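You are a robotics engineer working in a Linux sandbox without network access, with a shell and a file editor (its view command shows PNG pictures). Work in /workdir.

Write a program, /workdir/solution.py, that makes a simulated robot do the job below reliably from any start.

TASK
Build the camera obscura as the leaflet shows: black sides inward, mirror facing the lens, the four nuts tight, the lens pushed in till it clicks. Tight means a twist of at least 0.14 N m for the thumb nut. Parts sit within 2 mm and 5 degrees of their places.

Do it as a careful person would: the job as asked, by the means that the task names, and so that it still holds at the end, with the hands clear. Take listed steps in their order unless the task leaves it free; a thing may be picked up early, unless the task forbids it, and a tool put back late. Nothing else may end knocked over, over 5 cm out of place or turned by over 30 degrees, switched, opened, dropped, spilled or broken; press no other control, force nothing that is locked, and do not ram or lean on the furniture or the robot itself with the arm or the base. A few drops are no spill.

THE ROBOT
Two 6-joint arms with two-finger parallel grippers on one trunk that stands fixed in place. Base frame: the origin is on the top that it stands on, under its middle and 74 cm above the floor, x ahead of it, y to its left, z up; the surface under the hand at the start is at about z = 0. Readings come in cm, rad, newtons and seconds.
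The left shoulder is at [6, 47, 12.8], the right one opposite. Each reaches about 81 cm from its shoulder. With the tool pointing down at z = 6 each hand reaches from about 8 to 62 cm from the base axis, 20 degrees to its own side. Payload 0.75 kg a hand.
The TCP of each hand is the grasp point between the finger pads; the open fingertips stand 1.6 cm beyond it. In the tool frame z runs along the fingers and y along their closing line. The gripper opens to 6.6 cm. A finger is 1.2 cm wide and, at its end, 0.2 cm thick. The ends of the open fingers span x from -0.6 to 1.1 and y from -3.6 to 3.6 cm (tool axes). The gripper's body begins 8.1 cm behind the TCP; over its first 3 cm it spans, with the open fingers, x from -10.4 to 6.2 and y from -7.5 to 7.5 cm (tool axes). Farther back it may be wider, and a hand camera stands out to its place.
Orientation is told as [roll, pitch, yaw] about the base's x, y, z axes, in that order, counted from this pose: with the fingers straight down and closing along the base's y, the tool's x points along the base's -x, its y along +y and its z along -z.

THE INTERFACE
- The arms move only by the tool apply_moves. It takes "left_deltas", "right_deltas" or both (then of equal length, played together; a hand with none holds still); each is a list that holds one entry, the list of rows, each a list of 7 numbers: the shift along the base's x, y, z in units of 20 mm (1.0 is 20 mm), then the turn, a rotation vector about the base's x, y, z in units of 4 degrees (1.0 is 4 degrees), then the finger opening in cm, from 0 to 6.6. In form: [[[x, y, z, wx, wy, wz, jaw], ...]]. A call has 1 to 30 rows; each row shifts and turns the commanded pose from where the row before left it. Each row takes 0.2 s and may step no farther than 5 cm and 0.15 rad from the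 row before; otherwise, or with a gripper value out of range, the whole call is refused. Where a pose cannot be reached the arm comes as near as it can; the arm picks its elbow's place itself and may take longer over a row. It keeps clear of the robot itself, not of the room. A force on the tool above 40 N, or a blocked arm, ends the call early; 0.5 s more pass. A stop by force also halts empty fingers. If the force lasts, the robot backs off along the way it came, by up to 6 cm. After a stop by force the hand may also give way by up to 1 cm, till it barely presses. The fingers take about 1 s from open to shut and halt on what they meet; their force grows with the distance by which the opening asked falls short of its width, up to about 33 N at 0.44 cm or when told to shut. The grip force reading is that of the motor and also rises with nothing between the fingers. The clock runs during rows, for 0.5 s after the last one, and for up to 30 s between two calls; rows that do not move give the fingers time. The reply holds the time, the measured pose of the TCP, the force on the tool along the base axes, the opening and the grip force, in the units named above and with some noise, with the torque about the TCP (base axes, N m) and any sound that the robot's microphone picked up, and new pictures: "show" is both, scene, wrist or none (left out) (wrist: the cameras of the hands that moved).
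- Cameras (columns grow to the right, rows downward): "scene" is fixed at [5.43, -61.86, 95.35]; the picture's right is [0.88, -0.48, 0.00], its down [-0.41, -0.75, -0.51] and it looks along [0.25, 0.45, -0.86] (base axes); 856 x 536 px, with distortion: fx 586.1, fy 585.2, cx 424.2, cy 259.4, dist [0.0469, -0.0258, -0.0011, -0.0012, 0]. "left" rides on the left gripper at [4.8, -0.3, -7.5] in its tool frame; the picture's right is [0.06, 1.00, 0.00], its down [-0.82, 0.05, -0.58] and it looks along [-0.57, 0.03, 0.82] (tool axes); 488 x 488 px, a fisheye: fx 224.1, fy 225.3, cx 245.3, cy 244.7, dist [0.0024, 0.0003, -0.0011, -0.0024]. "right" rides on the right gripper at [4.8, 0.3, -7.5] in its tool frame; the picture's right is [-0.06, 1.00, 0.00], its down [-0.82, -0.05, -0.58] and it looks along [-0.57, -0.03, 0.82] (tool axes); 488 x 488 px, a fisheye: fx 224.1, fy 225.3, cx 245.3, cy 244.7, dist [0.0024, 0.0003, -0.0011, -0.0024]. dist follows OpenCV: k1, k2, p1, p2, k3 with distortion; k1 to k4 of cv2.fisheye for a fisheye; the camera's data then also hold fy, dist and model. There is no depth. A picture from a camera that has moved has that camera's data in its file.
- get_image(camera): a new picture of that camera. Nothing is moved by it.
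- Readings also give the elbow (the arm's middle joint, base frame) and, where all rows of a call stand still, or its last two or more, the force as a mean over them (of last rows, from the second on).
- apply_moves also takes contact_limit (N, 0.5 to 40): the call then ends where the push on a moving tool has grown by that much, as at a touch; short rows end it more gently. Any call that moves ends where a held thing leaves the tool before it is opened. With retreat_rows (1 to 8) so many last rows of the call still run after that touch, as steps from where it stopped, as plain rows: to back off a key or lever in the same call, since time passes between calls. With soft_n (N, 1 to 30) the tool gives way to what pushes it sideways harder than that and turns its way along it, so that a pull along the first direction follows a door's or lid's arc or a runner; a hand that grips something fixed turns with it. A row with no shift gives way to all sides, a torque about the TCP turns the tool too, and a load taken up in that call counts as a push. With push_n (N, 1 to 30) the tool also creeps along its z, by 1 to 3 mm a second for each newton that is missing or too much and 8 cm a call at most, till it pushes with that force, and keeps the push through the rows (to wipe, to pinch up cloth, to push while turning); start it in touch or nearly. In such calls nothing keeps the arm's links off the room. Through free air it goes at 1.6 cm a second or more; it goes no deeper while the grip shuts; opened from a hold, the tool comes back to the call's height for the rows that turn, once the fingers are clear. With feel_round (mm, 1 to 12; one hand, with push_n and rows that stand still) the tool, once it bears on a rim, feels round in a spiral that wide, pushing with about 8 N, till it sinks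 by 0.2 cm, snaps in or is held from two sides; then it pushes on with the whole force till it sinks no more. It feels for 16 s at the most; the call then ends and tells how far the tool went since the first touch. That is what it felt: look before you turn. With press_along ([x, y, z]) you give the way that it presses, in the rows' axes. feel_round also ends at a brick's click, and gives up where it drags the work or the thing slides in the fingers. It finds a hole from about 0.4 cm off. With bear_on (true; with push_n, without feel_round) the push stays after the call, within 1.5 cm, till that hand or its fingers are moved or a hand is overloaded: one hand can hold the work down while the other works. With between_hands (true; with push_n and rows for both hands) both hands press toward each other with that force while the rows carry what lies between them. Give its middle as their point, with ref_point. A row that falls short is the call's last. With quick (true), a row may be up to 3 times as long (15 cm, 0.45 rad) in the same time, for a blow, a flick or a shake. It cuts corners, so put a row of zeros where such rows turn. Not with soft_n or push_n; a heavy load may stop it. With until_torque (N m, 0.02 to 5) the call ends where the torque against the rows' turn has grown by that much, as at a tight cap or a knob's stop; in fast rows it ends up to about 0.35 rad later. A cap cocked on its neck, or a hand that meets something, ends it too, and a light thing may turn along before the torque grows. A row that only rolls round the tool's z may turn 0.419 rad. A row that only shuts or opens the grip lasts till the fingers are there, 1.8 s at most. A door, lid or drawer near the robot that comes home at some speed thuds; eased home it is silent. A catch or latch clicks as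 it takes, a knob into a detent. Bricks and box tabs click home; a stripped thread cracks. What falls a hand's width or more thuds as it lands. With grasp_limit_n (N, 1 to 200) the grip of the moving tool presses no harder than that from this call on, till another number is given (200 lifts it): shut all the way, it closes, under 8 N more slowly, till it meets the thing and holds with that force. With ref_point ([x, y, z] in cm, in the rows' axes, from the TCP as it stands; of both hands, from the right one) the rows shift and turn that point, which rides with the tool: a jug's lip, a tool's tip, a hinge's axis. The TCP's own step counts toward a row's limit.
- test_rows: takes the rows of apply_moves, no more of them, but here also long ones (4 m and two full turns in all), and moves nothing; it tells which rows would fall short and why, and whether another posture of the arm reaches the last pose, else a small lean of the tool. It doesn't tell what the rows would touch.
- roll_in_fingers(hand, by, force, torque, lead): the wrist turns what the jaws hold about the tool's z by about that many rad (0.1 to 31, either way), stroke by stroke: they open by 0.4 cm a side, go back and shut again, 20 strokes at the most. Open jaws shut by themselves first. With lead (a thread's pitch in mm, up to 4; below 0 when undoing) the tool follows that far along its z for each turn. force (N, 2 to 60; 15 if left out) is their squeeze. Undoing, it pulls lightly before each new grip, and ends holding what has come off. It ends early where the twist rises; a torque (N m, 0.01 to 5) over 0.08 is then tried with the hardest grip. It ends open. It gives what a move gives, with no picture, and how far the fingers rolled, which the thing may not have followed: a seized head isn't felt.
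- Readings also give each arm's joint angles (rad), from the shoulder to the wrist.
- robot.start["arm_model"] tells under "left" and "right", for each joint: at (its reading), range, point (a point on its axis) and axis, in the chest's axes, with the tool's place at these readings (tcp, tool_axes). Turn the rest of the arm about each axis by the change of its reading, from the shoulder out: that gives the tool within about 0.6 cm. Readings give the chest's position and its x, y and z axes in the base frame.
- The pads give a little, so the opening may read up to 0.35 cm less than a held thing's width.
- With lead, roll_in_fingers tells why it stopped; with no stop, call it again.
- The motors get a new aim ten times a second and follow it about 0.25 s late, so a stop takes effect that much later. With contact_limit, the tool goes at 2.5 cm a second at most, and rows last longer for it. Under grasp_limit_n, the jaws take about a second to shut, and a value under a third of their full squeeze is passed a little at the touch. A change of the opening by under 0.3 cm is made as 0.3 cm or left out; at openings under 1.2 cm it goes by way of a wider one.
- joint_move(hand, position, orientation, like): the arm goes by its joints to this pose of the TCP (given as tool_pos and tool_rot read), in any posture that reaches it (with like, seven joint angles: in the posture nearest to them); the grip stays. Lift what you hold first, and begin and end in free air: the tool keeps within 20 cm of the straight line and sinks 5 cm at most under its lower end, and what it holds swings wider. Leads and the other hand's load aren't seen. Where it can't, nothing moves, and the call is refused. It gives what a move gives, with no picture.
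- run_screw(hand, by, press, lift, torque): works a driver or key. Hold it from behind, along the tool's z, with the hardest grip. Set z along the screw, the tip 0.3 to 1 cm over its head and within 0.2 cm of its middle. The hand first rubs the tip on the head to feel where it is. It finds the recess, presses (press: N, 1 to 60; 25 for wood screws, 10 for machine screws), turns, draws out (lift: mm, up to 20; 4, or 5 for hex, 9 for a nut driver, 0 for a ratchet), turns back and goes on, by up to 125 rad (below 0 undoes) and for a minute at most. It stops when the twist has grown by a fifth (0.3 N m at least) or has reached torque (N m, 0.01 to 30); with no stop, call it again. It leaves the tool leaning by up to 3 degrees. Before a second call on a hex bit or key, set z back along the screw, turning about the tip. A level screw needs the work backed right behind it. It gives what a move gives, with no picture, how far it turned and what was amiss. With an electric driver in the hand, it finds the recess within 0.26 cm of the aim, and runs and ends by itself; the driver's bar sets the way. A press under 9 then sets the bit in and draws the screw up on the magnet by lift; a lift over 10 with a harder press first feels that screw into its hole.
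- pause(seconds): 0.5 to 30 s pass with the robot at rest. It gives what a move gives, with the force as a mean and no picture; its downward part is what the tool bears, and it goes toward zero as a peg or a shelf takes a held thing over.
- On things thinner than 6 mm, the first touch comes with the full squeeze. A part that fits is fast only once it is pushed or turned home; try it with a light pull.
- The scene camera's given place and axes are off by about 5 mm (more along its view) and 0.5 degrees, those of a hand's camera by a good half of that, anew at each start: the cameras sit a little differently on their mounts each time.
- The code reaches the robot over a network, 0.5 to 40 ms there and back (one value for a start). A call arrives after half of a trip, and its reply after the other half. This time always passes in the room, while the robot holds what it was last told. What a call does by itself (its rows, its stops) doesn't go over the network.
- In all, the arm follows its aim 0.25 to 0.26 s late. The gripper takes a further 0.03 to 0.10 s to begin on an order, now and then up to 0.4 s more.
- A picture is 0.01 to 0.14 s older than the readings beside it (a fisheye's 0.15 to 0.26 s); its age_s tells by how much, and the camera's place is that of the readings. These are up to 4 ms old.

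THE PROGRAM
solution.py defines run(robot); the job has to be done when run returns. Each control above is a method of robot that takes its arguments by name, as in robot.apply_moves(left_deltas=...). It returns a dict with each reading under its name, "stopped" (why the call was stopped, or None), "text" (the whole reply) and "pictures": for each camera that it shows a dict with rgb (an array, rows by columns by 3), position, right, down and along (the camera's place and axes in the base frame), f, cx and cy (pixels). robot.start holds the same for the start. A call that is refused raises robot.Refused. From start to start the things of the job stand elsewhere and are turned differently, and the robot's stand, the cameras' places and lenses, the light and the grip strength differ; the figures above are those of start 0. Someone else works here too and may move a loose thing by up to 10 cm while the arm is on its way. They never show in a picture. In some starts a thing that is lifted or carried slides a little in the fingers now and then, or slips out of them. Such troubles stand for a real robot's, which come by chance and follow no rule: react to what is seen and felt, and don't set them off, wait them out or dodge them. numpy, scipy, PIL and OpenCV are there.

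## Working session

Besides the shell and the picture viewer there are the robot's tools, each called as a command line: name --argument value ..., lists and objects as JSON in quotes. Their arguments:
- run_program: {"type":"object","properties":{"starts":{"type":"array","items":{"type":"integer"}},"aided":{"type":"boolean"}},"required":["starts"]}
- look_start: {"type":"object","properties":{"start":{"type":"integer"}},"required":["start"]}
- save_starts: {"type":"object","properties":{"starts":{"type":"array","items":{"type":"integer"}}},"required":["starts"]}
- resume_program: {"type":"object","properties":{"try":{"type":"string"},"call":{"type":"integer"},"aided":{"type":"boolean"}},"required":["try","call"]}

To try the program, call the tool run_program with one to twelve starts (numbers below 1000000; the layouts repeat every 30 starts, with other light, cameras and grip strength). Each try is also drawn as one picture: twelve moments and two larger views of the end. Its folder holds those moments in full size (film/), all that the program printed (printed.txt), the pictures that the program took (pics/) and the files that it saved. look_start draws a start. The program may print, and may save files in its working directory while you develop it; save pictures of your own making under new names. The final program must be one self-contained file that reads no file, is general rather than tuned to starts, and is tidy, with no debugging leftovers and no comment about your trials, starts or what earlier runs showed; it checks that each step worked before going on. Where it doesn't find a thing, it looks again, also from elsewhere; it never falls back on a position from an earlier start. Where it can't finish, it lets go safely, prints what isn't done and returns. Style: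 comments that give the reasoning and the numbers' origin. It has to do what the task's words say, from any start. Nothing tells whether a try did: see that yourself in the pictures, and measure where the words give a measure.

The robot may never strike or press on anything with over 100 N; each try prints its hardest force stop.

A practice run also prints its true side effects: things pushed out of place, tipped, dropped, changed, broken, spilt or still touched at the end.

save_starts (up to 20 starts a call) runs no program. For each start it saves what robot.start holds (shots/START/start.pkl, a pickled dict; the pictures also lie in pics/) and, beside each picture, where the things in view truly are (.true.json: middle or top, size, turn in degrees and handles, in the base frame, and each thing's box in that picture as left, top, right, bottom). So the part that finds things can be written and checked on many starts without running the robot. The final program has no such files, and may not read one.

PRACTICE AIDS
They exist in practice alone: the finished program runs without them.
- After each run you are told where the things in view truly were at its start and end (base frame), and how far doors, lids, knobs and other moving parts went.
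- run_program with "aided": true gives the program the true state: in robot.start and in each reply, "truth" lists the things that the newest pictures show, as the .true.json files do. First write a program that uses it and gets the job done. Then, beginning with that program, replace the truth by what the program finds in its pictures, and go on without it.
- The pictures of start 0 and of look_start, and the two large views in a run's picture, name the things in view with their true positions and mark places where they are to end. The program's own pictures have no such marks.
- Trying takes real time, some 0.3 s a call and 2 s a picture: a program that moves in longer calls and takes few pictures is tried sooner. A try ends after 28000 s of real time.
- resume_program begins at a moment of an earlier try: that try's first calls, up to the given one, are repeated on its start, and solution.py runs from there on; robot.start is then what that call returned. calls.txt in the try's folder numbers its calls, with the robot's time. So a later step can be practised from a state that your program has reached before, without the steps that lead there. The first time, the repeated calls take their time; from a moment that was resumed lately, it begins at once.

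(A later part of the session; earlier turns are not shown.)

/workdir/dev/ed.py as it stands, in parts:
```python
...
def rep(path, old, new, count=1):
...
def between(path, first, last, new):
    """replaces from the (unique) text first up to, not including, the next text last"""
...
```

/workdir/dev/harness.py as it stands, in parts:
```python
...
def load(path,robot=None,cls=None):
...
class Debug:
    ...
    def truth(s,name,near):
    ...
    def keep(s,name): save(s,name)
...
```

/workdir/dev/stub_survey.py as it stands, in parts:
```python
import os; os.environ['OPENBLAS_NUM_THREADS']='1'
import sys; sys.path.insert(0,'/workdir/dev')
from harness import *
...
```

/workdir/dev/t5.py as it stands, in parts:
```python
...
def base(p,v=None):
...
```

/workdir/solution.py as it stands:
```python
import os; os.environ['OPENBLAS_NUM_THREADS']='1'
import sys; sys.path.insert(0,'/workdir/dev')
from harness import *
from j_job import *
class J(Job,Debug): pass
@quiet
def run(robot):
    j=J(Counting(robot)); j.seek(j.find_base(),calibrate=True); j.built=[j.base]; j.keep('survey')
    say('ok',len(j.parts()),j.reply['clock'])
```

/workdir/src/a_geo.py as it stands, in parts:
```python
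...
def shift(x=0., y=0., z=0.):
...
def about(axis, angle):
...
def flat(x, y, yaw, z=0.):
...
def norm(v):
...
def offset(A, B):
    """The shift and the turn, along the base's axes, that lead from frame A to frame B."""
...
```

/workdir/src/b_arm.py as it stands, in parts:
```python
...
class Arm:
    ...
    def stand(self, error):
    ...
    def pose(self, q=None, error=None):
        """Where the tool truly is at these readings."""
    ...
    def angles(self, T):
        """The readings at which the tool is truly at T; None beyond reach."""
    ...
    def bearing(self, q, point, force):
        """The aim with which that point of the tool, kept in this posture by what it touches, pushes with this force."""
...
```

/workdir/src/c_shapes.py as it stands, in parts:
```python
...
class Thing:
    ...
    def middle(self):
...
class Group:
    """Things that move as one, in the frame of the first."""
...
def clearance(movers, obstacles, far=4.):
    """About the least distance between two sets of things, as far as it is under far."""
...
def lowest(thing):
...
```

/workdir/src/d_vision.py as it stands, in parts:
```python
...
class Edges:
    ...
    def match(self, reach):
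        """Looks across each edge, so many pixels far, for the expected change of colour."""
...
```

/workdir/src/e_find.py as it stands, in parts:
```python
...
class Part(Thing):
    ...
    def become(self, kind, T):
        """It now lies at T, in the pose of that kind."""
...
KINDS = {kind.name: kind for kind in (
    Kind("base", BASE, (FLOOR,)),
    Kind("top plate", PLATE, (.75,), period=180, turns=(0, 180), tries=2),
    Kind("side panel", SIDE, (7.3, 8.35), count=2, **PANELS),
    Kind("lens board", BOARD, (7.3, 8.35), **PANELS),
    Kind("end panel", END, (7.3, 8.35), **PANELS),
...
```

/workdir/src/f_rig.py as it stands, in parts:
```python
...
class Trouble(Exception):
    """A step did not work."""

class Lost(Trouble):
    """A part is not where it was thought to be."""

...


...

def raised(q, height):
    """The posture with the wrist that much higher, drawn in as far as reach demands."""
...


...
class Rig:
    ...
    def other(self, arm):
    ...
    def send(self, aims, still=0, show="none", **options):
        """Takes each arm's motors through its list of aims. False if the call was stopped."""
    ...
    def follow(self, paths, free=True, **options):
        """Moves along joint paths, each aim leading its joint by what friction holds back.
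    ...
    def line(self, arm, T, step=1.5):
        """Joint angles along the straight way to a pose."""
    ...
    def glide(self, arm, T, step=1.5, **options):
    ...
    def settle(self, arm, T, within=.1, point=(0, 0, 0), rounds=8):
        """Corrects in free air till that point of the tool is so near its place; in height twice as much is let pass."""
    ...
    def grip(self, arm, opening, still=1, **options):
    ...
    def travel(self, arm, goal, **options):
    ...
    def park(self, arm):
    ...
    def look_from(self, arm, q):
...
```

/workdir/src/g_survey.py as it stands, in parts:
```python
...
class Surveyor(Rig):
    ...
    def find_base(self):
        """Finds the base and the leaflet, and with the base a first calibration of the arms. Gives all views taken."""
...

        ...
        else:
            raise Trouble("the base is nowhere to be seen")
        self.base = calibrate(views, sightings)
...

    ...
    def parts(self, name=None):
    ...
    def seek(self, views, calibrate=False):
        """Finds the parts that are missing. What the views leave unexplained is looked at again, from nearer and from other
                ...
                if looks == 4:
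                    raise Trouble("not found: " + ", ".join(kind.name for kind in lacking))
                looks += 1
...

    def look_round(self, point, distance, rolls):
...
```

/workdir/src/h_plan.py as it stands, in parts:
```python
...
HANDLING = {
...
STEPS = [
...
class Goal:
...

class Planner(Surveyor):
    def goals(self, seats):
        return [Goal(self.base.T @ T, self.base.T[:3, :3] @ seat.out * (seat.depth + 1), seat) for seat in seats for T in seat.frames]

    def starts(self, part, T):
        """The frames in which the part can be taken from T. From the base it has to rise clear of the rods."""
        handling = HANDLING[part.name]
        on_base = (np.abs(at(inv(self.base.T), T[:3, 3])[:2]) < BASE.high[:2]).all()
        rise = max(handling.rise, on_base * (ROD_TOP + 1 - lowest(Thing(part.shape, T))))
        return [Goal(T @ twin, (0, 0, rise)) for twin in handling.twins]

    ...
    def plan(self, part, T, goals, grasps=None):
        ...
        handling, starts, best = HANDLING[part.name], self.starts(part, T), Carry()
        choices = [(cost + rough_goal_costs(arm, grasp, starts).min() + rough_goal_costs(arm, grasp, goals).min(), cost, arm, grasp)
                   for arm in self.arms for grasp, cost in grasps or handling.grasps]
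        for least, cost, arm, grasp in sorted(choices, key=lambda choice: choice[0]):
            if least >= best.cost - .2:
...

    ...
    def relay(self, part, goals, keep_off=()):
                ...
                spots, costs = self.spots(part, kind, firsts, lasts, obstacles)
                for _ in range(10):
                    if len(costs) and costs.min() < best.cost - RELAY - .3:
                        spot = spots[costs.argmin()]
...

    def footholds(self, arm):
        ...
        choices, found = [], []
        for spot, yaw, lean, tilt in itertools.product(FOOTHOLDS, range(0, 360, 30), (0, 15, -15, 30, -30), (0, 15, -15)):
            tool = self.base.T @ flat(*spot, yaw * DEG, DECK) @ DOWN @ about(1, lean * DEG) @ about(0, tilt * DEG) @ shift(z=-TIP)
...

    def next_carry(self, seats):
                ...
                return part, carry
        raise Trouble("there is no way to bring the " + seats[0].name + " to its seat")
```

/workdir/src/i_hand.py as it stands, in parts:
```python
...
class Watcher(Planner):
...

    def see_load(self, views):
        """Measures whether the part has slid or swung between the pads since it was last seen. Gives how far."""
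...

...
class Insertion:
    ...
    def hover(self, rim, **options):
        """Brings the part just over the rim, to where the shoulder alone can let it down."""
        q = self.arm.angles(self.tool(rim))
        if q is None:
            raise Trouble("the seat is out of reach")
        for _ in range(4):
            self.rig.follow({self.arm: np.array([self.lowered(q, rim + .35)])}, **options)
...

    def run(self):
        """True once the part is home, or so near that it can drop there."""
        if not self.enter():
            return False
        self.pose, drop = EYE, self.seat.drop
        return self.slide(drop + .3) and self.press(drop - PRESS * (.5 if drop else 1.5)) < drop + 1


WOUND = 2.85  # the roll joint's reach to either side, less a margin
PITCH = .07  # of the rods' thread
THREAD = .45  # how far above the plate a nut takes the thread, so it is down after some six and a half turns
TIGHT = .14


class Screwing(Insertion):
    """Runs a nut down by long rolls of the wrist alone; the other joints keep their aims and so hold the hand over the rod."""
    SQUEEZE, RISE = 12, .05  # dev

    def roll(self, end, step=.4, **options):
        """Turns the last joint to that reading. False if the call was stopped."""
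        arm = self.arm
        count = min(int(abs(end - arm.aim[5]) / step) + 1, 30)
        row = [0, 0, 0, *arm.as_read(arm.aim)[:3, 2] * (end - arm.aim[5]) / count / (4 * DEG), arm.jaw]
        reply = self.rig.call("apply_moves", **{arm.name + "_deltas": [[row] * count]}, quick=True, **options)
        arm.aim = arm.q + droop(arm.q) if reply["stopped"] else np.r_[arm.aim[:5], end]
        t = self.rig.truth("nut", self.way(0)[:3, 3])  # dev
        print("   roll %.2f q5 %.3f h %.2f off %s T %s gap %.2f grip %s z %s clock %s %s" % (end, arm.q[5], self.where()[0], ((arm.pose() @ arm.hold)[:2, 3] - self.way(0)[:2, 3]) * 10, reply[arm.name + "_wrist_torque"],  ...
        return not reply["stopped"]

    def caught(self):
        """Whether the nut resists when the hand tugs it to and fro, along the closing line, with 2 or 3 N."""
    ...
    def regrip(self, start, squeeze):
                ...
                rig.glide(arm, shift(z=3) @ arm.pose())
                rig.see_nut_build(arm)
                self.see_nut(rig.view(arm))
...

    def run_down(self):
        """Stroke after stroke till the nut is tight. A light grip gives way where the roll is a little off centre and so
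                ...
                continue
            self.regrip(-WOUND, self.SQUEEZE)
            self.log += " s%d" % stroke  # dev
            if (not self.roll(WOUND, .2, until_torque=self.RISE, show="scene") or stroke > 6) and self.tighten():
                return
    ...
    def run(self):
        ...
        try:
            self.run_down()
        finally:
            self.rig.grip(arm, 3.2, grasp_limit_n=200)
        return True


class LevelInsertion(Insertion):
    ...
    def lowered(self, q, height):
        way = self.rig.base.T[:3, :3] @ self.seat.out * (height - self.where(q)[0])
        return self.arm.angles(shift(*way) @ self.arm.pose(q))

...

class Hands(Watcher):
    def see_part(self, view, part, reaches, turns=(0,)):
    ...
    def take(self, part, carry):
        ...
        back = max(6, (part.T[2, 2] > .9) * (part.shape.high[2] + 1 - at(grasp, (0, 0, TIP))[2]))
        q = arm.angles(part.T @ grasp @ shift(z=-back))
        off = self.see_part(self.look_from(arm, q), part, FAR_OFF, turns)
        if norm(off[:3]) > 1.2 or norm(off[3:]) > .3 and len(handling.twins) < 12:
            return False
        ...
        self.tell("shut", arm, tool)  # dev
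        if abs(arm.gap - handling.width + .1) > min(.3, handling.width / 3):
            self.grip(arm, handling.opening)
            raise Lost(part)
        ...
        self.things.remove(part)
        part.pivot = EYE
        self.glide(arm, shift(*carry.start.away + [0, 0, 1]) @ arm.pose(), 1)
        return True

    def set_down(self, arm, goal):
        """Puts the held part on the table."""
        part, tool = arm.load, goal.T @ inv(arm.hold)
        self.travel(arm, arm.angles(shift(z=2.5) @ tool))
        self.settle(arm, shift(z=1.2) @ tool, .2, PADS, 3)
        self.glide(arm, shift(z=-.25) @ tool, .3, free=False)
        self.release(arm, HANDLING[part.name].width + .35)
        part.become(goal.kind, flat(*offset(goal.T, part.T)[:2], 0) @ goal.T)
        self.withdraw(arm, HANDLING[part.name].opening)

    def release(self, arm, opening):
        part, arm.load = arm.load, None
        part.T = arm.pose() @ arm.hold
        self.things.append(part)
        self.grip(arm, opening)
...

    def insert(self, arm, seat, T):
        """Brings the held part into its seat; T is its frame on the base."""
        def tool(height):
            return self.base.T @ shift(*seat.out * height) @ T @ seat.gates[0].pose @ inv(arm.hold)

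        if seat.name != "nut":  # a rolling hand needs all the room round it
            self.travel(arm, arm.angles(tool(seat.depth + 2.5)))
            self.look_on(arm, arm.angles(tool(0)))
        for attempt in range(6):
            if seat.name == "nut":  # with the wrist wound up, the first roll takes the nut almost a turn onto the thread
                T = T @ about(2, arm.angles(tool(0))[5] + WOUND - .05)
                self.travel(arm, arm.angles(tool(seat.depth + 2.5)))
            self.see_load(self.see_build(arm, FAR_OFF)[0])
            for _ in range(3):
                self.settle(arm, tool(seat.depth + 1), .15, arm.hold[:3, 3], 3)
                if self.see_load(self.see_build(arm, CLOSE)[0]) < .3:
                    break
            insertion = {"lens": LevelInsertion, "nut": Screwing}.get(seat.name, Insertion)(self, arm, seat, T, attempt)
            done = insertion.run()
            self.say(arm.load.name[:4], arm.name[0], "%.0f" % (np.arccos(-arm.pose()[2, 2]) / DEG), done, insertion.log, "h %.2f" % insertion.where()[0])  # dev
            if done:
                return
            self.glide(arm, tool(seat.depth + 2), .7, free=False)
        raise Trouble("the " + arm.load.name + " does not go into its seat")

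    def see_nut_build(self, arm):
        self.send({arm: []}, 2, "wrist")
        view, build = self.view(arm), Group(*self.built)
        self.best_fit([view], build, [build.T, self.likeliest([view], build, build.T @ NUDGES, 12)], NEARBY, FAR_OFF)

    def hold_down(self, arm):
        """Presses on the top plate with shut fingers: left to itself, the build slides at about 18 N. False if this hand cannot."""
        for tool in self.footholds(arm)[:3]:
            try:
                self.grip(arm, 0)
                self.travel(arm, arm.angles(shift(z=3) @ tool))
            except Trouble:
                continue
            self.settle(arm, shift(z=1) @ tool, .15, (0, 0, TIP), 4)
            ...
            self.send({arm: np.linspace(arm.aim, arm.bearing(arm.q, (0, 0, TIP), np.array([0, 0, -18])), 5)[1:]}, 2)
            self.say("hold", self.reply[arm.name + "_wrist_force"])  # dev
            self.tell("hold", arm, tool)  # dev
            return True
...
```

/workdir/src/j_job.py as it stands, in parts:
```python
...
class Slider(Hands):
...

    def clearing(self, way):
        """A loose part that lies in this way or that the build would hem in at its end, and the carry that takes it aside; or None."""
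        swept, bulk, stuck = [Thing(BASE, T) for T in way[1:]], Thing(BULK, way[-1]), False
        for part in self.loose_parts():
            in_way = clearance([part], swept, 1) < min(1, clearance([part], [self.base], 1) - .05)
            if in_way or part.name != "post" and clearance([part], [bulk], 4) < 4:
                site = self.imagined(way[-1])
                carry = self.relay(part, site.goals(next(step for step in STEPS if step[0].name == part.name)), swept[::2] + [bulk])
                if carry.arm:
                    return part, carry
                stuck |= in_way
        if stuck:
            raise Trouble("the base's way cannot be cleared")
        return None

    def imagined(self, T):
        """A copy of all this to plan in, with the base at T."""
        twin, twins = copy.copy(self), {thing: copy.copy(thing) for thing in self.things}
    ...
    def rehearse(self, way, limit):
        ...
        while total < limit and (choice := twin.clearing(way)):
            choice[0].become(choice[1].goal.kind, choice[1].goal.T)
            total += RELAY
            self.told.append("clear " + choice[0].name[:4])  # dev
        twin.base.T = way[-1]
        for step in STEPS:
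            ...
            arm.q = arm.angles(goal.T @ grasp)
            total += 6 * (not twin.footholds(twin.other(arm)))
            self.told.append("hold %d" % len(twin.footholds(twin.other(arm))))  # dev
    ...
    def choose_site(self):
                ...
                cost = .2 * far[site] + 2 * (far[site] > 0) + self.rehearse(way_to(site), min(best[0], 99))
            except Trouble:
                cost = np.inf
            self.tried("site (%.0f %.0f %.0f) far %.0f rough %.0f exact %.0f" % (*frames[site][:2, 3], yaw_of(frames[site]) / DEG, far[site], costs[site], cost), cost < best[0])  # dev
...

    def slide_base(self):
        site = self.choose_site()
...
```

```bash
cd /workdir; grep -h "heard" runs/05[2-9]*/log.txt | sed 's/#[0-9]*//' | sort | uniq -c | sort -rn | head; cat src/d_vision.py
```

```text
      2 heard: thud
      1 roll h 0.65 heard: thud fingers rolled: 1.571 strokes: 2 stopped: the grip shut on nothing 
      1 roll h 0.62 heard: thud fingers rolled: 1.047 strokes: 1 stopped: the grip shut on nothing 
      1 heard: snap 
from c_shapes import *

# ---------------------------------------------------------------- pictures


def cast(things, eye, rays):
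    """What each ray meets first: its distance, the normal and stuff there, and which thing (-1: the table)."""
    depth, normals = np.full(len(rays), np.inf), np.tile([0, 0, 1.], (len(rays), 1))
    stuff, which = np.full(len(rays), TABLE), np.full(len(rays), -1)
    for number, thing in enumerate(things):
        way = thing.middle - eye
        slack = way @ way - thing.shape.radius ** 2
        some = np.nonzero(rays @ way > np.sqrt(slack))[0] if slack > 0 else np.arange(len(rays))
        if len(some):
            axes = thing.T[:3, :3]
            local_eye, local_rays = (eye - thing.T[:3, 3]) @ axes, rays[some] @ axes
            for solid in thing.shape.solids:
                distance, normal, kind = solid.hit(local_eye, local_rays)
                nearer = distance < depth[some]
                met = some[nearer]
                depth[met], normals[met], stuff[met], which[met] = distance[nearer], normal[nearer] @ axes.T, kind[nearer], number
    return depth, normals, stuff, which


class View:
    """A hand camera's picture, placed by the arm's readings."""
    RIM = 240  # the fisheye's circle, in pixels

    def __init__(self, arm, picture, robot=()):
        self.arm, self.q, self.gap, self.slack, self.robot = arm, arm.q, arm.gap, np.zeros(6), robot
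        self.focal, self.centre = np.array([picture["f"], picture["fy"]]), np.array([picture["cx"], picture["cy"]])
        self.bend, self.rgb = np.r_[picture["dist"][::-1], 1], picture["rgb"]
        # The table is the brightest large thing in sight; all colours are taken relative to it.
        some = self.rgb[:260:4, ::4].reshape(-1, 3).astype(np.float32)
        self.white = np.median(some[some.sum(1) >= np.percentile(some.sum(1), 70)], 0)
        self.fingers = Shape(*sum(fingers(self.gap), []), RAIL)
        self.place()

    def place(self):
        self.tool = self.arm.pose(self.q)
        self.T = self.tool @ self.arm.mount @ twist(self.slack)
        self.eye, self.hand = self.T[:3, 3], Thing(self.fingers, self.T @ inv(self.arm.mount))

    def pixels(self, points):
        """Of points in the camera's own axes."""
        radius = np.hypot(points[..., 0], points[..., 1]) + 1e-9
        angle = np.arctan2(radius, points[..., 2])
        return points[..., :2] * (angle * np.polyval(self.bend, np.minimum(angle ** 2, 2)) / radius)[..., None] * self.focal + self.centre

    def project(self, points):
        return self.pixels(at(inv(self.T), points))

    def rays(self, pixels):
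        plain = (pixels - self.centre) / self.focal
        angle = radius = norm(plain) + 1e-9
        for _ in range(2):
            angle = radius / np.polyval(self.bend, np.minimum(angle ** 2, 2))
        return np.c_[plain * (np.sin(angle) / radius)[:, None], np.cos(angle)] @ self.T[:3, :3].T

    def shows(self, pixels):
        return norm(pixels - 243.5) < self.RIM

    def edges(self, thing, others, step=3.):
        """Points on the thing's visible edges, with the change of colour expected across each."""
        to_camera = inv(self.T) @ thing.T
        middle = at(to_camera, thing.shape.middle)
        if np.arccos(middle[2] / norm(middle)) - thing.shape.radius / norm(middle) > 1.1:
            return None
        eye = at(inv(thing.T), self.eye)
        lines = np.vstack([solid.outline(eye) for solid in thing.shape.solids])
        ends = self.pixels(at(to_camera, lines))
        points, ways = spread(lines, norm(ends[:, 1] - ends[:, 0]), step)
        pixels = self.pixels(at(to_camera, points))
        points, ways, pixels = [a[self.shows(pixels)] for a in (points, ways, pixels)]
        if len(points) < 8:
            return None
        across = unit(self.pixels(at(to_camera, points + .01 * ways)) - pixels)[:, ::-1] * [-1, 1]
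        # Rays half a pixel to either side of each point tell what lies there, a third whether it is hidden.
        sight = at(thing.T, points) - self.eye
        rays = np.vstack([self.rays(pixels - across / 2), self.rays(pixels + across / 2), unit(sight)])
        scene = [thing, *[other for other in others if other is not thing], self.hand, *self.robot]
        depth, normals, stuff, which = [a.reshape(3, len(points), *a.shape[1:]) for a in cast(scene, self.eye, rays)]
        met = np.minimum(depth, 1e3)[..., None] * rays.reshape(3, -1, 3)
        crease = ((normals[0] * normals[1]).sum(1) < .8) | (np.abs(((met[0] - met[1]) * normals[0]).sum(1)) > .1)
        seen = (depth[2] > norm(sight) - .05) & (which[:2] == 0).any(0) & (crease | (stuff[0] != stuff[1]))
        seen &= ~((which[:2] > 0) & (depth[:2] < norm(sight) - 1)).any(0)
        colour = TINT[stuff] * (.75 + .25 * normals[..., 2:])
        change = (colour[1] - colour[0]) * (stuff[:2] != ANY).all(0)[:, None]
        return Edges(self, thing, points[seen], across[seen], change[seen]) if seen.sum() >= 8 else None


class Edges:
    """Points on a thing's edges in one view, and where the picture really has them."""

    def __init__(self, view, thing, points, across, change):
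        self.view, self.thing, self.points, self.across, self.change = view, thing, points, across, change
        self.strong = norm(change) > .2

    def in_camera(self):
        return at(inv(self.view.T) @ self.thing.T, self.points)

    def match(self, reach):
        """Looks across each edge, so many pixels far, for the expected change of colour."""
        pixels, steps = self.view.pixels(self.in_camera()), np.arange(-reach - 1.5, reach + 1.51, .5)
        line = pixels[:, None] + steps[:, None] * self.across[:, None]
        strip = (line[:, None] + np.array([-1, 0, 1])[:, None, None] * (self.across[:, ::-1] * [1, -1])[:, None, None])
        colours = cv2.remap(self.view.rgb, strip.reshape(len(line), -1, 2).astype(np.float32), None, cv2.INTER_LINEAR)
        glare = colours[..., 0].max(1) > 245  # there a top face may be as bright as the table, or brighter
        colours = colours.reshape(len(line), 3, -1, 3).mean(1) / self.view.white
        slope, steps = colours[:, 3:] - colours[:, :-3], (steps[3:] + steps[:-3]) / 2
        answer = np.where(self.strong[:, None], (slope * unit(self.change)[:, None]).sum(2), norm(slope))
        answer = np.where(glare[:, None], np.maximum(answer, .7 * norm(slope)), answer)
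        inner, half = answer[:, 1:-1], np.maximum(np.where(glare, .15, .35) * norm(self.change), .08)
        peaks = (inner >= answer[:, :-2]) & (inner > answer[:, 2:]) & (inner > .03)
        belief = np.where(peaks, inner / (np.abs(inner) + half[:, None]), 0)
        best, rows = (belief * np.exp(-.72 * (steps[1:-1] / reach) ** 2)).argmax(1), np.arange(len(line))
        a, b, c = [answer[rows, best + k] for k in range(3)]
        self.goal = (pixels * self.across).sum(1) + steps[best + 1] + .25 * (a - c) / np.minimum(a - 2 * b + c, -1e-6)
        self.belief = belief[rows, best]
        self.weight = self.belief * np.where(self.strong, 1, .4)

    def votes(self, frames):
        """For each of these frames of the thing: how many of the points would then lie on an edge of the picture."""
        to_camera = inv(self.view.T) @ frames
        points = self.points @ to_camera[:, :3, :3].transpose(0, 2, 1) + to_camera[:, None, :3, 3]
        pixels = self.view.pixels(points.astype(np.float32)).astype(np.float32)
        colour = cv2.GaussianBlur(self.view.rgb / self.view.white, (0, 0), .9)
        slope = sum(cv2.remap(np.gradient(colour, axis=1 - k), pixels, None, cv2.INTER_LINEAR) * self.across[:, k, None] for k in range(2))
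        answer = np.maximum((slope * unit(self.change)).sum(2) * self.strong, .6 * norm(slope))
        return (answer ** 2 / (answer ** 2 + .03 ** 2)).sum(1)

    def misses(self):
        return self.goal - (self.view.pixels(self.in_camera()) * self.across).sum(1)

    def equations(self, scale):
        """Normal equations for a shift and turn of the camera; points far off count little."""
        points = self.in_camera()
        level = (self.view.pixels(points + 1e-4 * np.r_[np.zeros((1, 3)), np.eye(3)][:, None]) * self.across).sum(2)
        slope, miss = (level[1:] - level[0]).T / 1e-4, self.goal - level[0]
        J = -np.c_[slope, np.cross(points, slope)]
        weighted = J.T * (self.weight / (1 + (miss / scale) ** 2))
        return weighted @ J, weighted @ miss

    def agreement(self):
        """For each point, from 0 to 1: how clearly the picture has an edge just there."""
        return np.minimum(self.belief / .45, 1) * np.exp(-.5 * (self.misses() / .8) ** 2)


def carried(T):
    """Takes a shift and turn in frame T's axes to the axes that T is given in."""
    axes = T[:3, :3]
    return np.block([[axes, np.cross(T[:3, 3], axes.T).T], [np.zeros((3, 3)), axes]])


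# How far one picture's camera may lie from where the calibrated arm puts it (cm, rad).
CAMERA_SLACK = np.repeat([.06, .15 * DEG], 3)


def adjust(views, loose, others, reaches, calibrate=False, shaky={}):
    """Moves things till their edges lie on the pictures' edges, searching ever less far.

    loose maps each thing to how far it may shift and turn along the axes of its pivot, shaky does the same for
    cameras. With calibrate, the arms' errors are found too. Gives the edges as last matched.
    """
    arms = list(dict.fromkeys(view.arm for view in views)) if calibrate else []
    shaky = dict.fromkeys(views, CAMERA_SLACK) if calibrate else shaky
    sizes = {**loose, **dict.fromkeys(arms, ERROR_SIZE), **shaky}
    ends = np.cumsum([len(size) for size in sizes.values()])
    index = {key: np.arange(end - len(sizes[key]), end) for key, end in zip(sizes, ends)}
    stiffness, guess = 1 / np.square(np.concatenate(list(sizes.values()))), {thing: thing.T for thing in loose}
    owner = {member: thing for thing in loose for member in thing.members}
    x = np.concatenate([np.zeros(6 * len(loose)), *[arm.error for arm in arms], *[view.slack for view in shaky]])
    for number, reach in enumerate(reaches):
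        if number % 2 == 0:
            found = [view.edges(member, [*owner, *others]) for view in views for member in owner]
            found = [edges for edges in found if edges]
            levers = {view: np.array([untwist(inv(view.tool @ view.arm.mount) @ view.arm.pose(view.q, view.arm.error + nudge)
                                              @ view.arm.mount) for nudge in 1e-5 * np.eye(len(ERROR_SIZE))]).T / 1e-5
                      for view in views if calibrate}
        for edges in found:
            edges.match(reach)
        for scale in np.maximum(reach * np.array([.6, .3, .15]), .5):
            H, g = np.diag(stiffness), -stiffness * x
            for edges in found:
                view, thing, (A, b) = edges.view, owner[edges.thing], edges.equations(scale)
                M, where = -carried(inv(view.T) @ thing.T @ thing.pivot), index[thing]
                if calibrate:
                    M, where = np.c_[M, levers[view]], np.r_[where, index[view.arm]]
                if view in shaky:
                    M, where = np.c_[M, np.eye(6)], np.r_[where, index[view]]
                H[np.ix_(where, where)] += M.T @ A @ M
                g[where] += M.T @ b
            x = x + np.linalg.solve(H, g)
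            for thing in loose:
                thing.put(guess[thing] @ thing.pivot @ twist(x[index[thing]]) @ inv(thing.pivot))
            for arm in arms:
                arm.error = x[index[arm]]
            for view in shaky:
                view.slack = x[index[view]]
                view.place()
    return found


def agreement(found):
    """The share of the clear edges that the pictures confirm."""
    marks = np.concatenate([[0], *[edges.agreement()[edges.strong] for edges in found]])
    return marks.sum() / (len(marks) + 4)


def centre_camera(arm, views):
    """The camera sits a few millimetres off its given place; the fingers in its pictures tell by how much."""
    corrections = []
    for view in views:
        blades = fingers(view.gap)[0]
        for blade in blades:
            blade.lines = blade.lines[[4, 5, 8, 10]]  # the tip's and the two long edges that are sharp
        model, view.hand = Thing(Shape(*blades), view.tool), Thing(Shape(RAIL), view.tool)
        fit = agreement(adjust([view], {model: np.repeat([.3, .003], 3)}, [], (14, 10, 6, 4, 2, 1.5)))
        corrections.append((fit, untwist(inv(model.T) @ view.tool)))
    best = sorted(corrections, key=lambda pair: -pair[0])[:5]
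    arm.mount = twist(np.median([six for _, six in best], 0)) @ arm.mount
    for view in views:
        view.place()
```

```bash
cd /workdir; cat > /tmp/p2.py <<'EOF'
import sys; sys.path.insert(0,'/workdir/dev')
from ed import *
P='src/f_rig.py'
rep(P,'''class Lost(Trouble):''','''class Stuck(Exception):
    """The job cannot go on."""


class Lost(Trouble):''')
rep(P,'''def raised(q, height):''','''def reach(arm, T):
    q = arm.angles(T)
    if q is None:
        raise Trouble("a pose is out of reach")
    return q


def raised(q, height):''')
P='src/g_survey.py'
rep(P,'raise Trouble("the base is nowhere','raise Stuck("the base is nowhere')
rep(P,'raise Trouble("not found: "','raise Stuck("not found: "')
P='src/h_plan.py'
rep(P,'raise Trouble("there is no way to bring','raise Stuck("there is no way to bring')
rep(P,'''class Planner(Surveyor):
''','''class Planner(Surveyor):
    grudges = collections.Counter()  # what a failure has added to the cost of an arm's grasp

''')
rep(P,'''        choices = [(cost + rough_goal_costs(arm, grasp, starts).min() + rough_goal_costs(arm, grasp, goals).min(), cost, arm, grasp)
                   for arm in self.arms for grasp, cost in grasps or handling.grasps]
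''','''        holds = [(cost + self.grudges[arm, grasp.tobytes()], arm, grasp) for arm in self.arms for grasp, cost in grasps or handling.grasps]
        choices = [(cost + rough_goal_costs(arm, grasp, starts).min() + rough_goal_costs(arm, grasp, goals).min(), cost, arm, grasp)
                   for cost, arm, grasp in holds]
''')
rep(P,'''                for _ in range(10):
                    if len(costs) and costs.min() < best.cost - RELAY - .3:''','''                for number in range(50):
                    if len(costs) and costs.min() < best.cost - RELAY - .3 and (number < 8 or not best.arm):''')
rep(P,'''        on_base = (np.abs(at(inv(self.base.T), T[:3, 3])[:2]) < BASE.high[:2]).all()
        rise = max(handling.rise, on_base * (ROD_TOP + 1 - lowest(Thing(part.shape, T))))
''','''        rise = max(handling.rise, self.on_base(T) * (ROD_TOP + 1 - lowest(Thing(part.shape, T))))
''')
rep(P,'''    def starts(self, part, T):''','''    def on_base(self, T):
        return (np.abs(at(inv(self.base.T), T[:3, 3])[:2]) < BASE.high[:2]).all()

    def starts(self, part, T):''')
rep(P,'(0, 15, -15, 30, -30), (0, 15, -15))','(0, 15, -15, 30, -30, 45, -45), (0, 15, -15))')
P='src/i_hand.py'
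rep(P,'''        q = self.arm.angles(self.tool(rim))
        if q is None:
            raise Trouble("the seat is out of reach")
''','''        q = reach(self.arm, self.tool(rim))
''')
rep(P,'''    SQUEEZE, RISE = 12, .05  # dev
''','')
rep(P,'self.regrip(-WOUND, self.SQUEEZE)','self.regrip(-WOUND, 12)')
rep(P,'until_torque=self.RISE, show="scene")','until_torque=.05)')
rep(P,'rig.see_nut_build(arm)','rig.find_build(arm)')
rep(P,'''    def see_nut_build(self, arm):
        self.send({arm: []}, 2, "wrist")
        view, build = self.view(arm), Group(*self.built)
        self.best_fit([view], build, [build.T, self.likeliest([view], build, build.T @ NUDGES, 12)], NEARBY, FAR_OFF)

''','')
rep(P,'''    def see_load(self, views):''','''    def find_build(self, arm):
        """Finds the build in a new picture of this hand alone."""
        self.send({arm: []}, 2, "wrist")
        view, build = self.view(arm), Group(*self.built)
        self.best_fit([view], build, [build.T, self.likeliest([view], build, build.T @ NUDGES, 12)], NEARBY, FAR_OFF)

    def see_load(self, views):''')
rep(P,'return self.arm.angles(shift(*way) @ self.arm.pose(q))','return reach(self.arm, shift(*way) @ self.arm.pose(q))')
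between(P,'''    def run(self):
        ok = self.enter()''','class Hands(Watcher):','''    def run(self):
        """Pushes ever harder till the lens is heard to snap in. It looks home before that, so only the sound tells."""
        arm, rig, clicks = self.arm, self.rig, self.rig.clicks
        if not self.enter():
            return False
        rig.send({arm: [arm.q]})
        holder = rig.other(arm)
        held = rig.clicks == clicks and rig.hold_down(holder)
        # With no hand on the build, the lens itself has to bear down on it.
        entry, way = arm.q, rig.base.T[:3, :3] @ -self.seat.out - [0, 0, 0 if held else .4]
        for force in range(6, 35, 4):
            if rig.clicks > clicks or self.where()[0] < -.8:
                break
            aim = arm.bearing(self.lowered(entry, self.where()[0] - .1), arm.hold[:3, 3], force * way)
            done = rig.send({arm: np.linspace(arm.aim, aim, 4)[1:]}, 3)
            r = rig.reply  # dev
            print("push", force, "h %.2f" % self.where()[0], self.where()[1] * [10, 10, 10, 57, 57, 57], "dq", (arm.aim - arm.q) * 1000, r[arm.name + "_wrist_force"], r[arm.name + "_wrist_torque"], r[holder.name + "_wrist_force"], rig.truth("base", rig.base.middle), flush=True)  # dev
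            self.log += " p%d %.2f %.0f" % (force, self.where()[0], (np.array(r[arm.name + "_wrist_force"]) @ rig.base.T[:3, :3])[0])  # dev
            if not done:
                break
        rig.send({arm: np.linspace(arm.aim, arm.q, 4)[1:]})
        if held:
            rig.send({holder: np.linspace(holder.aim, holder.q, 4)[1:]})
            rig.withdraw(holder, 0)
            if rig.clicks == clicks:
                rig.look_on(arm, arm.q)
        return rig.clicks > clicks


''')
rep(P,'''        q = arm.angles(part.T @ grasp @ shift(z=-back))
        off = self.see_part(self.look_from(arm, q), part, FAR_OFF, turns)
''','''        off = self.see_part(self.look_from(arm, reach(arm, part.T @ grasp @ shift(z=-back))), part, FAR_OFF, turns)
''')
rep(P,'''        if abs(arm.gap - handling.width + .1) > min(.3, handling.width / 3):
''','''        width = handling.width * (np.abs(grasp[:2, 1]).sum() if part.name == "post" else 1)  # a post may be taken by its corners
        if abs(arm.gap - width + .1) > min(.3 + (width - handling.width) / 2, width / 3):
''')
rep(P,'''        part.pivot = EYE
        self.glide(''','''        part.pivot = EYE
        if not self.on_base(part.T):
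            part.home = Goal(part.T, carry.start.away, kind=part.kind)
        self.glide(''')
between(P,'    def set_down(self, arm, goal):','    def release(','''    def set_down(self, arm, goal):
        """Puts the held part on the table, or back into its stand."""
        part, tool = arm.load, goal.T @ inv(arm.hold)
        self.travel(arm, reach(arm, shift(*goal.away + [0, 0, .5]) @ tool))
        self.settle(arm, shift(*goal.away - [0, 0, .8]) @ tool, .2, arm.hold[:3, 3], 3)
        if goal.kind.stand is STAND:  # shaken across, a panel finds its slot
            path = self.line(arm, shift(z=.3) @ tool, .07)
            self.stroke(arm, arm.hold, np.sin(np.arange(len(path)) * np.pi / 2)[:, None] * Y, path)
        self.glide(arm, shift(z=-.25) @ tool, .3, free=False)
        self.release(arm, min(arm.width + .45, OPEN))
        part.become(goal.kind, flat(*offset(goal.T, part.T)[:2], 0) @ goal.T)
        self.withdraw(arm, max(arm.jaw, HANDLING[part.name].opening))

''')
between(P,'    def insert(self, arm, seat, T):','    def hold_down(','''    def insert(self, arm, seat, T):
        """Brings the held part into its seat; T is its frame on the base."""
        def tool(height):
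            return self.base.T @ shift(*seat.out * height) @ T @ seat.gates[0].pose @ inv(arm.hold)

        if seat.name != "nut":  # a rolling hand needs all the room round it
            self.travel(arm, reach(arm, tool(seat.depth + 2.5)))
            self.look_on(arm, reach(arm, tool(0)))
        for attempt in range(5):
            if seat.name == "nut":  # with the wrist wound up, the first roll takes the nut almost a turn onto the thread
                T = T @ about(2, reach(arm, tool(0))[5] + WOUND - .05)
                self.travel(arm, reach(arm, tool(seat.depth + 2.5)))
            self.see_load(self.see_build(arm, FAR_OFF)[0])
            for _ in range(3):
                self.settle(arm, tool(seat.depth + 1), .15, arm.hold[:3, 3], 3)
                if self.see_load(self.see_build(arm, CLOSE)[0]) < .3:
                    break
            insertion, done = {"lens": LevelInsertion, "nut": Screwing}.get(seat.name, Insertion)(self, arm, seat, T, attempt), False
            try:
                done = insertion.run()
            finally:
                self.say(seat.name[:4], arm.name[0], "%.0f" % (np.arccos(-arm.pose()[2, 2]) / DEG), done, insertion.log, "h %.2f" % insertion.where()[0])  # dev
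                if arm.load and not done:
                    self.back_out(arm, tool(seat.depth + 2), seat.depth + 2 - insertion.where()[0])
            if done:
                return
        raise Trouble("the " + seat.name + " does not go into its seat")

    def back_out(self, arm, tool, rise):
        """Draws the part out of its seat to that pose of the tool; if that is beyond reach, the hand just rises."""
        try:
            self.glide(arm, tool, .7, free=False)
        except Lost:
            raise
        except Trouble:
            self.follow({arm: np.array([raised(arm.q, height) for height in np.linspace(0, rise, 12)[1:]])}, free=False)

''')
rep(P,'''        for tool in self.footholds(arm)[:3]:''','''        for tool in self.footholds(arm):''')
rep(P,'''            self.say("hold", self.reply[arm.name + "_wrist_force"])  # dev
''','')
P='src/j_job.py'
rep(P,'total += 6 * (not twin.footholds','total += 15 * (not twin.footholds')
rep(P,'''            except Trouble:
                cost = np.inf''','''            except (Trouble, Stuck):
                cost = np.inf''')
between(P,'    def slide_base(self):',None,'''    def advance(self, site):
        """Takes one thing out of the base's way to that site, or drags it a stretch. True once it is as near as it gets."""
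        frames, far, way_to = self.slides()
        way = way_to(np.argmin(far + 10 * remoteness(frames, site)) if remoteness(self.base.T[None], site) > 1.8 else far.argmin())
        choice = self.clearing(way)
        if choice:
            self.carry_out(*choice)
            return False
        return not self.drag(way)

    def carry_out(self, part, carry):
        """Takes the part and puts it down at the goal, or fits it there. Gives the seat if it is then home in one."""
        arm, seat = carry.arm, carry.goal.seat
        self.grudges[arm, carry.grasp.tobytes()] += 1.5
        if self.take(part, carry):
            if seat:
                T = min(seat.frames, key=lambda T: norm(offset(self.base.T @ T, carry.goal.T)[3:]))
                self.insert(arm, seat, T)
                return self.secure(part, seat, T) if self.let_go(arm, seat, T) else None
            self.set_down(arm, carry.goal)
            self.say("relay", part.name[:4], arm.name[0], part.middle.round())  # dev
        self.grudges[arm, carry.grasp.tobytes()] -= 1.5
        return None

    def secure(self, part, seat, T):
        part.become(KINDS[part.name], self.base.T @ T)
        self.built.append(part)
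        return seat


# ---------------------------------------------------------------- the job


class Job(Slider):
    def __init__(self, robot):
        super().__init__(robot)
        self.open_seats = [seat for step in STEPS for seat in step]

    def clear_hands(self):
        """Puts back what a hand still holds, and draws the hands out from among the parts."""
        for arm in self.arms:
            if arm.load:
                self.set_down(arm, arm.load.home)
            if arm.pose()[2, 3] < ROD_TOP + 4 and self.room(arm, arm.q) < 2:
                self.withdraw(arm, arm.jaw if arm.jaw > 0 else min(arm.gap + 1, OPEN))

    def sits_in(self, part, seat):
        """Whether a lost part is seen in that seat, or on its rim."""
        T = seat.frames[0]
        views = self.look_round(at(self.base.T @ T, part.shape.middle), 20, (-70, 30))
        if views:
            self.refit(views, Group(*self.built), NEARBY, FAR_OFF)
        frames = [self.base.T @ shift(*seat.out * height) @ T for height in (0, .4, seat.depth)]
        return views and self.best_fit(views, part, frames, ASTRAY, CLOSE) > .55

    def recover(self, part, seats):
        """Finds a part again that has been moved or has fallen. Gives the seat if it turns out to be home in one of these."""
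        self.say("LOST", part.name, part.middle.round())  # dev
        last = part.T
        gone = [thing for thing in self.things if thing is part or thing.name == "stand" and norm(thing.T[:2, 3] - last[:2, 3]) < 1.5]
        self.things = [thing for thing in self.things if thing not in gone]
        for arm in self.arms:
            arm.jaw = OPEN if self.room(arm, arm.q) > 3 else arm.jaw
        for seat in seats:
            if norm((self.base.T @ seat.frames[0] - last)[:2, 3]) < 3 and self.sits_in(part, seat):
                self.things.append(part)
                part.become(KINDS[part.name], part.T)
                return self.finish(part, seat)
        self.floor = ROD_TOP
        self.seek(self.look_round(at(last, part.shape.middle) * [1, 1, 0], 28, (-100, -20, 60)))
        if part is self.base:
            self.base = self.parts("base")[0]
            self.built = [self.base]
        return None

    def finish(self, part, seat):
        """Gives the seat if the part that sits in it is home, or is a nut that can be run down from there."""
        T = seat.frames[0]
        if seat.name == "nut":
            cost, arm, grasp = cheapest((np.inf, None, None), *[hold[::-1] for hold in self.holds(part, self.goals([seat]), OPEN)])
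            raise Stuck("a nut sits loose on its rod")
        home = (inv(self.base.T) @ part.T - T)[:3, 3] @ seat.out < .2
        return self.secure(part, seat, T) if home and seat.name != "lens" else None

    def persist(self, action, seats=(), times=12):
        """Repeats the action till it gives a result, and mends in between what has gone wrong."""
        lost, self.grudges = None, collections.Counter()
        for _ in range(times):
            try:
                self.clear_hands()
                part, lost = lost, None
                if result := self.recover(part, seats) if part else action():
                    return result
            except Trouble as trouble:
                self.say("TROUBLE", trouble)  # dev
                lost = getattr(trouble, "part", lost)
        raise Stuck("too many setbacks")

    def build(self):
        self.seek(self.find_base(), calibrate=True)
        self.built = [self.base]
        self.keep("survey")  # dev
        site = self.choose_site()
        self.persist(lambda: self.advance(site), times=24)
        for step in STEPS:
            while seats := [seat for seat in step if seat in self.open_seats]:
                self.open_seats.remove(self.persist(lambda: self.carry_out(*self.next_carry(seats)), seats))
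            self.keep("step%d" % STEPS.index(step))  # dev

    def rest(self):
        """Leaves both hands empty and clear of everything, as far as they can get there."""
        for action in (self.clear_hands, *[functools.partial(self.park, arm) for arm in self.arms]):
            try:
                action()
            except Trouble as trouble:
                print("While clearing the hands:", trouble)


def run(robot):
    job = Job(robot)
    try:
        job.build()
        print("The camera obscura is built.")
    except (Stuck, Trouble, robot.Refused) as reason:
        print("Stopped:", reason, "- not fitted:", ", ".join(seat.name for seat in job.open_seats))
    job.rest()
''')
EOF
python /tmp/p2.py; cd src; python -c "import j_job"; grep -n "reach" *.py | grep -v "^.*#" | grep -E "reach =|reach\b *[,)<+*/]" | cut -c1-170
```

```text
c_shapes.py:34:        reach = (self.levels - self.normals @ eye)[:, None] / np.where(np.abs(slope) < 1e-9, 1e-9, slope)
c_shapes.py:35:        enter = np.where(slope < 0, reach, -np.inf)
c_shapes.py:37:        met = (near > 0) & (near < np.where(slope < 0, np.inf, reach).min(0))
d_vision.py:102:    def match(self, reach):
d_vision.py:104:        pixels, steps = self.view.pixels(self.in_camera()), np.arange(-reach - 1.5, reach + 1.51, .5)
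d_vision.py:116:        best, rows = (belief * np.exp(-.72 * (steps[1:-1] / reach) ** 2)).argmax(1), np.arange(len(line))
d_vision.py:181:            edges.match(reach)
d_vision.py:182:        for scale in np.maximum(reach * np.array([.6, .3, .15]), .5):
i_hand.py:487:        """Draws the part out of its seat to that pose of the tool; if that is beyond reach, the hand just rises."""
j_job.py:77:        reach = np.min([rough_costs(arm, frames, BY_THE_FRAME[0], (0, 0, 1.2)) for arm in self.arms], 0)
j_job.py:78:        free = (hard >= min(1.2, hard[start] - .01)) & (reach < 3) & (self.crowding(frames, BY_THE_FRAME[0], 9) < 1)
```

```bash
cd /workdir; cat > /tmp/p3.py <<'EOF'
import sys,re; sys.path.insert(0,'/workdir/dev')
from ed import *
for f in ('f_rig','i_hand'):
    p='/workdir/src/%s.py'%f; s=open(p).read()
    s=re.sub(r'\breach\((arm|self\.arm),',r'within_reach(\1,',s); open(p,'w').write(s)
P='src/i_hand.py'
between(P,'    def run_down(self):','''    def run(self):
        arm, gate = self.arm, self.seat.gates[0]''','''    def wind(self, stroke):
        """One more stroke; true if the nut is then tight. A light grip gives way where the roll is a little off centre and
        so leaves the base in place; the last strokes are slower and firmer, so that the nut's landing is felt."""
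        self.height = max(0, THREAD - PITCH * stroke * WOUND / np.pi)
        self.regrip(-WOUND, 6 if stroke < 5 else 12)
        if stroke < 5:
            self.roll(WOUND)
            return False
        self.log += " s%d" % stroke  # dev
        return (not self.roll(WOUND, .2, until_torque=.05) or stroke > 6) and self.tighten()

    def run_down(self):
        """Stroke after stroke till the nut is tight. If that fails, it is left on its rod to be looked at anew."""
        arm, nut = self.arm, self.arm.load
        arm.width = 0  # the fingers open and shut on it from now on
        try:
            tight = any(map(self.wind, range(16)))
        except Trouble:
            tight = False
        self.rig.grip(arm, 3.2, grasp_limit_n=200)
        if not tight:
            arm.load = None
            raise Lost(nut)

''')
rep(P,'''        try:
            self.run_down()
        finally:
            self.rig.grip(arm, 3.2, grasp_limit_n=200)
        return True
''','''        self.run_down()
        return True
''')
s=open('/workdir/src/j_job.py').read()
a=s.index('    def carry_out(self'); b=s.index('\n# ------',a)
moved=s[a:b].rstrip()+'\n'
open('/workdir/src/j_job.py','w').write(s[:a].rstrip()+'\n\n'+s[b:])
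open('/workdir/src/i_hand.py','a').write('\n'+moved)
P='src/j_job.py'
between(P,'    def clearing(self, way):','    def imagined','''    def clearing(self, way):
        """A loose part that lies in this way or that the build would hem in at its end, and the carry that takes it aside.

        None if all is clear; a carry without an arm if a part in the way cannot be taken.
        """
        swept, bulk, stuck = [Thing(BASE, T) for T in way[1:]], Thing(BULK, way[-1]), None
        for part in self.loose_parts():
            in_way = clearance([part], swept, 1) < min(1, clearance([part], [self.base], 1) - .05)
            if in_way or part.name != "post" and clearance([part], [bulk], 4) < 4:
                goals = self.imagined(way[-1]).goals(next(step for step in STEPS if step[0].name == part.name))
                carry = self.relay(part, goals, swept[::2] + [bulk])
                if carry.arm:
                    return part, carry
                stuck = (part, carry) if in_way else stuck
        return stuck

''')
rep(P,'''            choice[0].become(choice[1].goal.kind, choice[1].goal.T)
            total += RELAY
            self.told.append("clear " + choice[0].name[:4])  # dev
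''','''            part, carry = choice
            if not carry.arm:
                return np.inf
            part.become(carry.goal.kind, carry.goal.T)
            total += RELAY
            self.told.append("clear " + part.name[:4])  # dev
''')
rep(P,'except (Trouble, Stuck):\n                cost','except Stuck:\n                cost')
rep(P,'''        if choice:
            self.carry_out(*choice)
            return False
        return not self.drag(way)
''','''        if choice and choice[1].arm:
            self.carry_out(*choice)
            return False
        return bool(choice) or not self.drag(way)
''')
between(P,'''        if seat.name == "nut":
            cost, arm''','''        home = (inv''','''        if seat.name == "nut":
            _, arm, grasp, _, goal = self.plan(part, self.base.T @ T, self.goals([seat]))
            if not arm:
                raise Stuck("a nut is out of reach on its rod")
            self.park(self.other(arm))
            arm.jaw = HANDLING["nut"].loose
            self.travel(arm, within_reach(arm, shift(z=3) @ goal.T @ grasp))
            self.things.remove(part)
            arm.load, arm.hold = part, inv(grasp)
            Screwing(self, arm, seat, T, 0).run_down()
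            self.let_go(arm, seat, T)
''')
rep(P,'''                part, lost = lost, None
                if result := self.recover(part, seats) if part else action():
                    return result
''','''                result, lost = self.recover(lost, seats) if lost else action(), None
                if result:
                    return result
''')
rep(P,'''        return self.secure(part, seat, T) if home and seat.name != "lens" else None''','''        return self.secure(part, seat, T) if seat.name == "nut" or home and seat.name != "lens" else None''')
rep(P,'reach = np.min([rough_costs','stretch = np.min([rough_costs')
rep(P,'(reach < 3)','(stretch < 3)')
EOF
python /tmp/p3.py; cd src; python -c "import j_job"; cat > ../dev/build.py <<'EOF'
"""src/*.py -> solution.py (self-contained)"""
import glob,re,sys
head=open('/workdir/src/header.txt').read()
parts=[]
for f in sorted(glob.glob('/workdir/src/[a-z]_*.py')):
    lines=[l for l in open(f).read().split('\n') if not re.match(r'from [a-z]_\w+ import \*',l) and not l.rstrip().endswith('# dev')]
    parts.append('\n'.join(lines).strip('\n'))
text=head+'\n\n\n'.join(parts)+'\n'
text=re.sub(r'\n{4,}','\n\n\n',text)
open(sys.argv[1] if len(sys.argv)>1 else '/workdir/solution.py','w').write(text)
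compile(text,'solution','exec')
print(len(text.split('\n')),'lines; suspicious:',[l.strip()[:90] for l in text.split('\n') if re.search(r'self\.(rig\.)?(say|keep|tell|show|record|check|truth|log|told|tried)\b|\bdev\b|\.log\b(?!\()',l)])
EOF
cat > header.txt <<'EOF'
"""Builds the camera obscura."""
EOF
python ../dev/build.py /tmp/sol.py; python -m pyflakes /tmp/sol.py 2>&1 | head; sed -n '/^class Job/,$p' j_job.py
```

```text
2423 lines; suspicious: []
python3.13: No module named pyflakes
class Job(Slider):
    def __init__(self, robot):
        super().__init__(robot)
        self.open_seats = [seat for step in STEPS for seat in step]

    def clear_hands(self):
        """Puts back what a hand still holds, and draws the hands out from among the parts."""
        for arm in self.arms:
            if arm.load:
                self.set_down(arm, arm.load.home)
            if arm.pose()[2, 3] < ROD_TOP + 4 and self.room(arm, arm.q) < 2:
                self.withdraw(arm, arm.jaw if arm.jaw > 0 else min(arm.gap + 1, OPEN))

    def sits_in(self, part, seat):
        """Whether a lost part is seen in that seat, or on its rim."""
        T = seat.frames[0]
        views = self.look_round(at(self.base.T @ T, part.shape.middle), 20, (-70, 30))
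        if views:
            self.refit(views, Group(*self.built), NEARBY, FAR_OFF)
        frames = [self.base.T @ shift(*seat.out * height) @ T for height in (0, .4, seat.depth)]
        return views and self.best_fit(views, part, frames, ASTRAY, CLOSE) > .55

    def recover(self, part, seats):
        """Finds a part again that has been moved or has fallen. Gives the seat if it turns out to be home in one of these."""
        self.say("LOST", part.name, part.middle.round())  # dev
        last = part.T
        gone = [thing for thing in self.things if thing is part or thing.name == "stand" and norm(thing.T[:2, 3] - last[:2, 3]) < 1.5]
        self.things = [thing for thing in self.things if thing not in gone]
        for arm in self.arms:
            arm.jaw = OPEN if self.room(arm, arm.q) > 3 else arm.jaw
        for seat in seats:
            if norm((self.base.T @ seat.frames[0] - last)[:2, 3]) < 3 and self.sits_in(part, seat):
                self.things.append(part)
                part.become(KINDS[part.name], part.T)
                return self.finish(part, seat)
        self.floor = ROD_TOP
        self.seek(self.look_round(at(last, part.shape.middle) * [1, 1, 0], 28, (-100, -20, 60)))
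        if part is self.base:
            self.base = self.parts("base")[0]
            self.built = [self.base]
        return None

    def finish(self, part, seat):
        """Gives the seat if the part that sits in it is home, or is a nut that can be run down from there."""
        T = seat.frames[0]
        if seat.name == "nut":
            _, arm, grasp, _, goal = self.plan(part, self.base.T @ T, self.goals([seat]))
            if not arm:
                raise Stuck("a nut is out of reach on its rod")
            self.park(self.other(arm))
            arm.jaw = HANDLING["nut"].loose
            self.travel(arm, within_reach(arm, shift(z=3) @ goal.T @ grasp))
            self.things.remove(part)
            arm.load, arm.hold = part, inv(grasp)
            Screwing(self, arm, seat, T, 0).run_down()
            self.let_go(arm, seat, T)
        home = (inv(self.base.T) @ part.T - T)[:3, 3] @ seat.out < .2
        return self.secure(part, seat, T) if seat.name == "nut" or home and seat.name != "lens" else None

    def persist(self, action, seats=(), times=12):
        """Repeats the action till it gives a result, and mends in between what has gone wrong."""
        lost, self.grudges = None, collections.Counter()
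        for _ in range(times):
            try:
                self.clear_hands()
                result, lost = self.recover(lost, seats) if lost else action(), None
                if result:
                    return result
            except Trouble as trouble:
                self.say("TROUBLE", trouble)  # dev
                lost = getattr(trouble, "part", lost)
        raise Stuck("too many setbacks")

    def build(self):
        self.seek(self.find_base(), calibrate=True)
        self.built = [self.base]
        self.keep("survey")  # dev
        site = self.choose_site()
        self.persist(lambda: self.advance(site), times=24)
        for step in STEPS:
            while seats := [seat for seat in step if seat in self.open_seats]:
                self.open_seats.remove(self.persist(lambda: self.carry_out(*self.next_carry(seats)), seats))
            self.keep("step%d" % STEPS.index(step))  # dev

    def rest(self):
        """Leaves both hands empty and clear of everything, as far as they can get there."""
        for action in (self.clear_hands, *[functools.partial(self.park, arm) for arm in self.arms]):
            try:
                action()
            except Trouble as trouble:
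                print("While clearing the hands:", trouble)


def run(robot):
    job = Job(robot)
    try:
        job.build()
        print("The camera obscura is built.")
    except (Stuck, Trouble, robot.Refused) as reason:
        print("Stopped:", reason, "- not fitted:", ", ".join(seat.name for seat in job.open_seats))
    job.rest()
```

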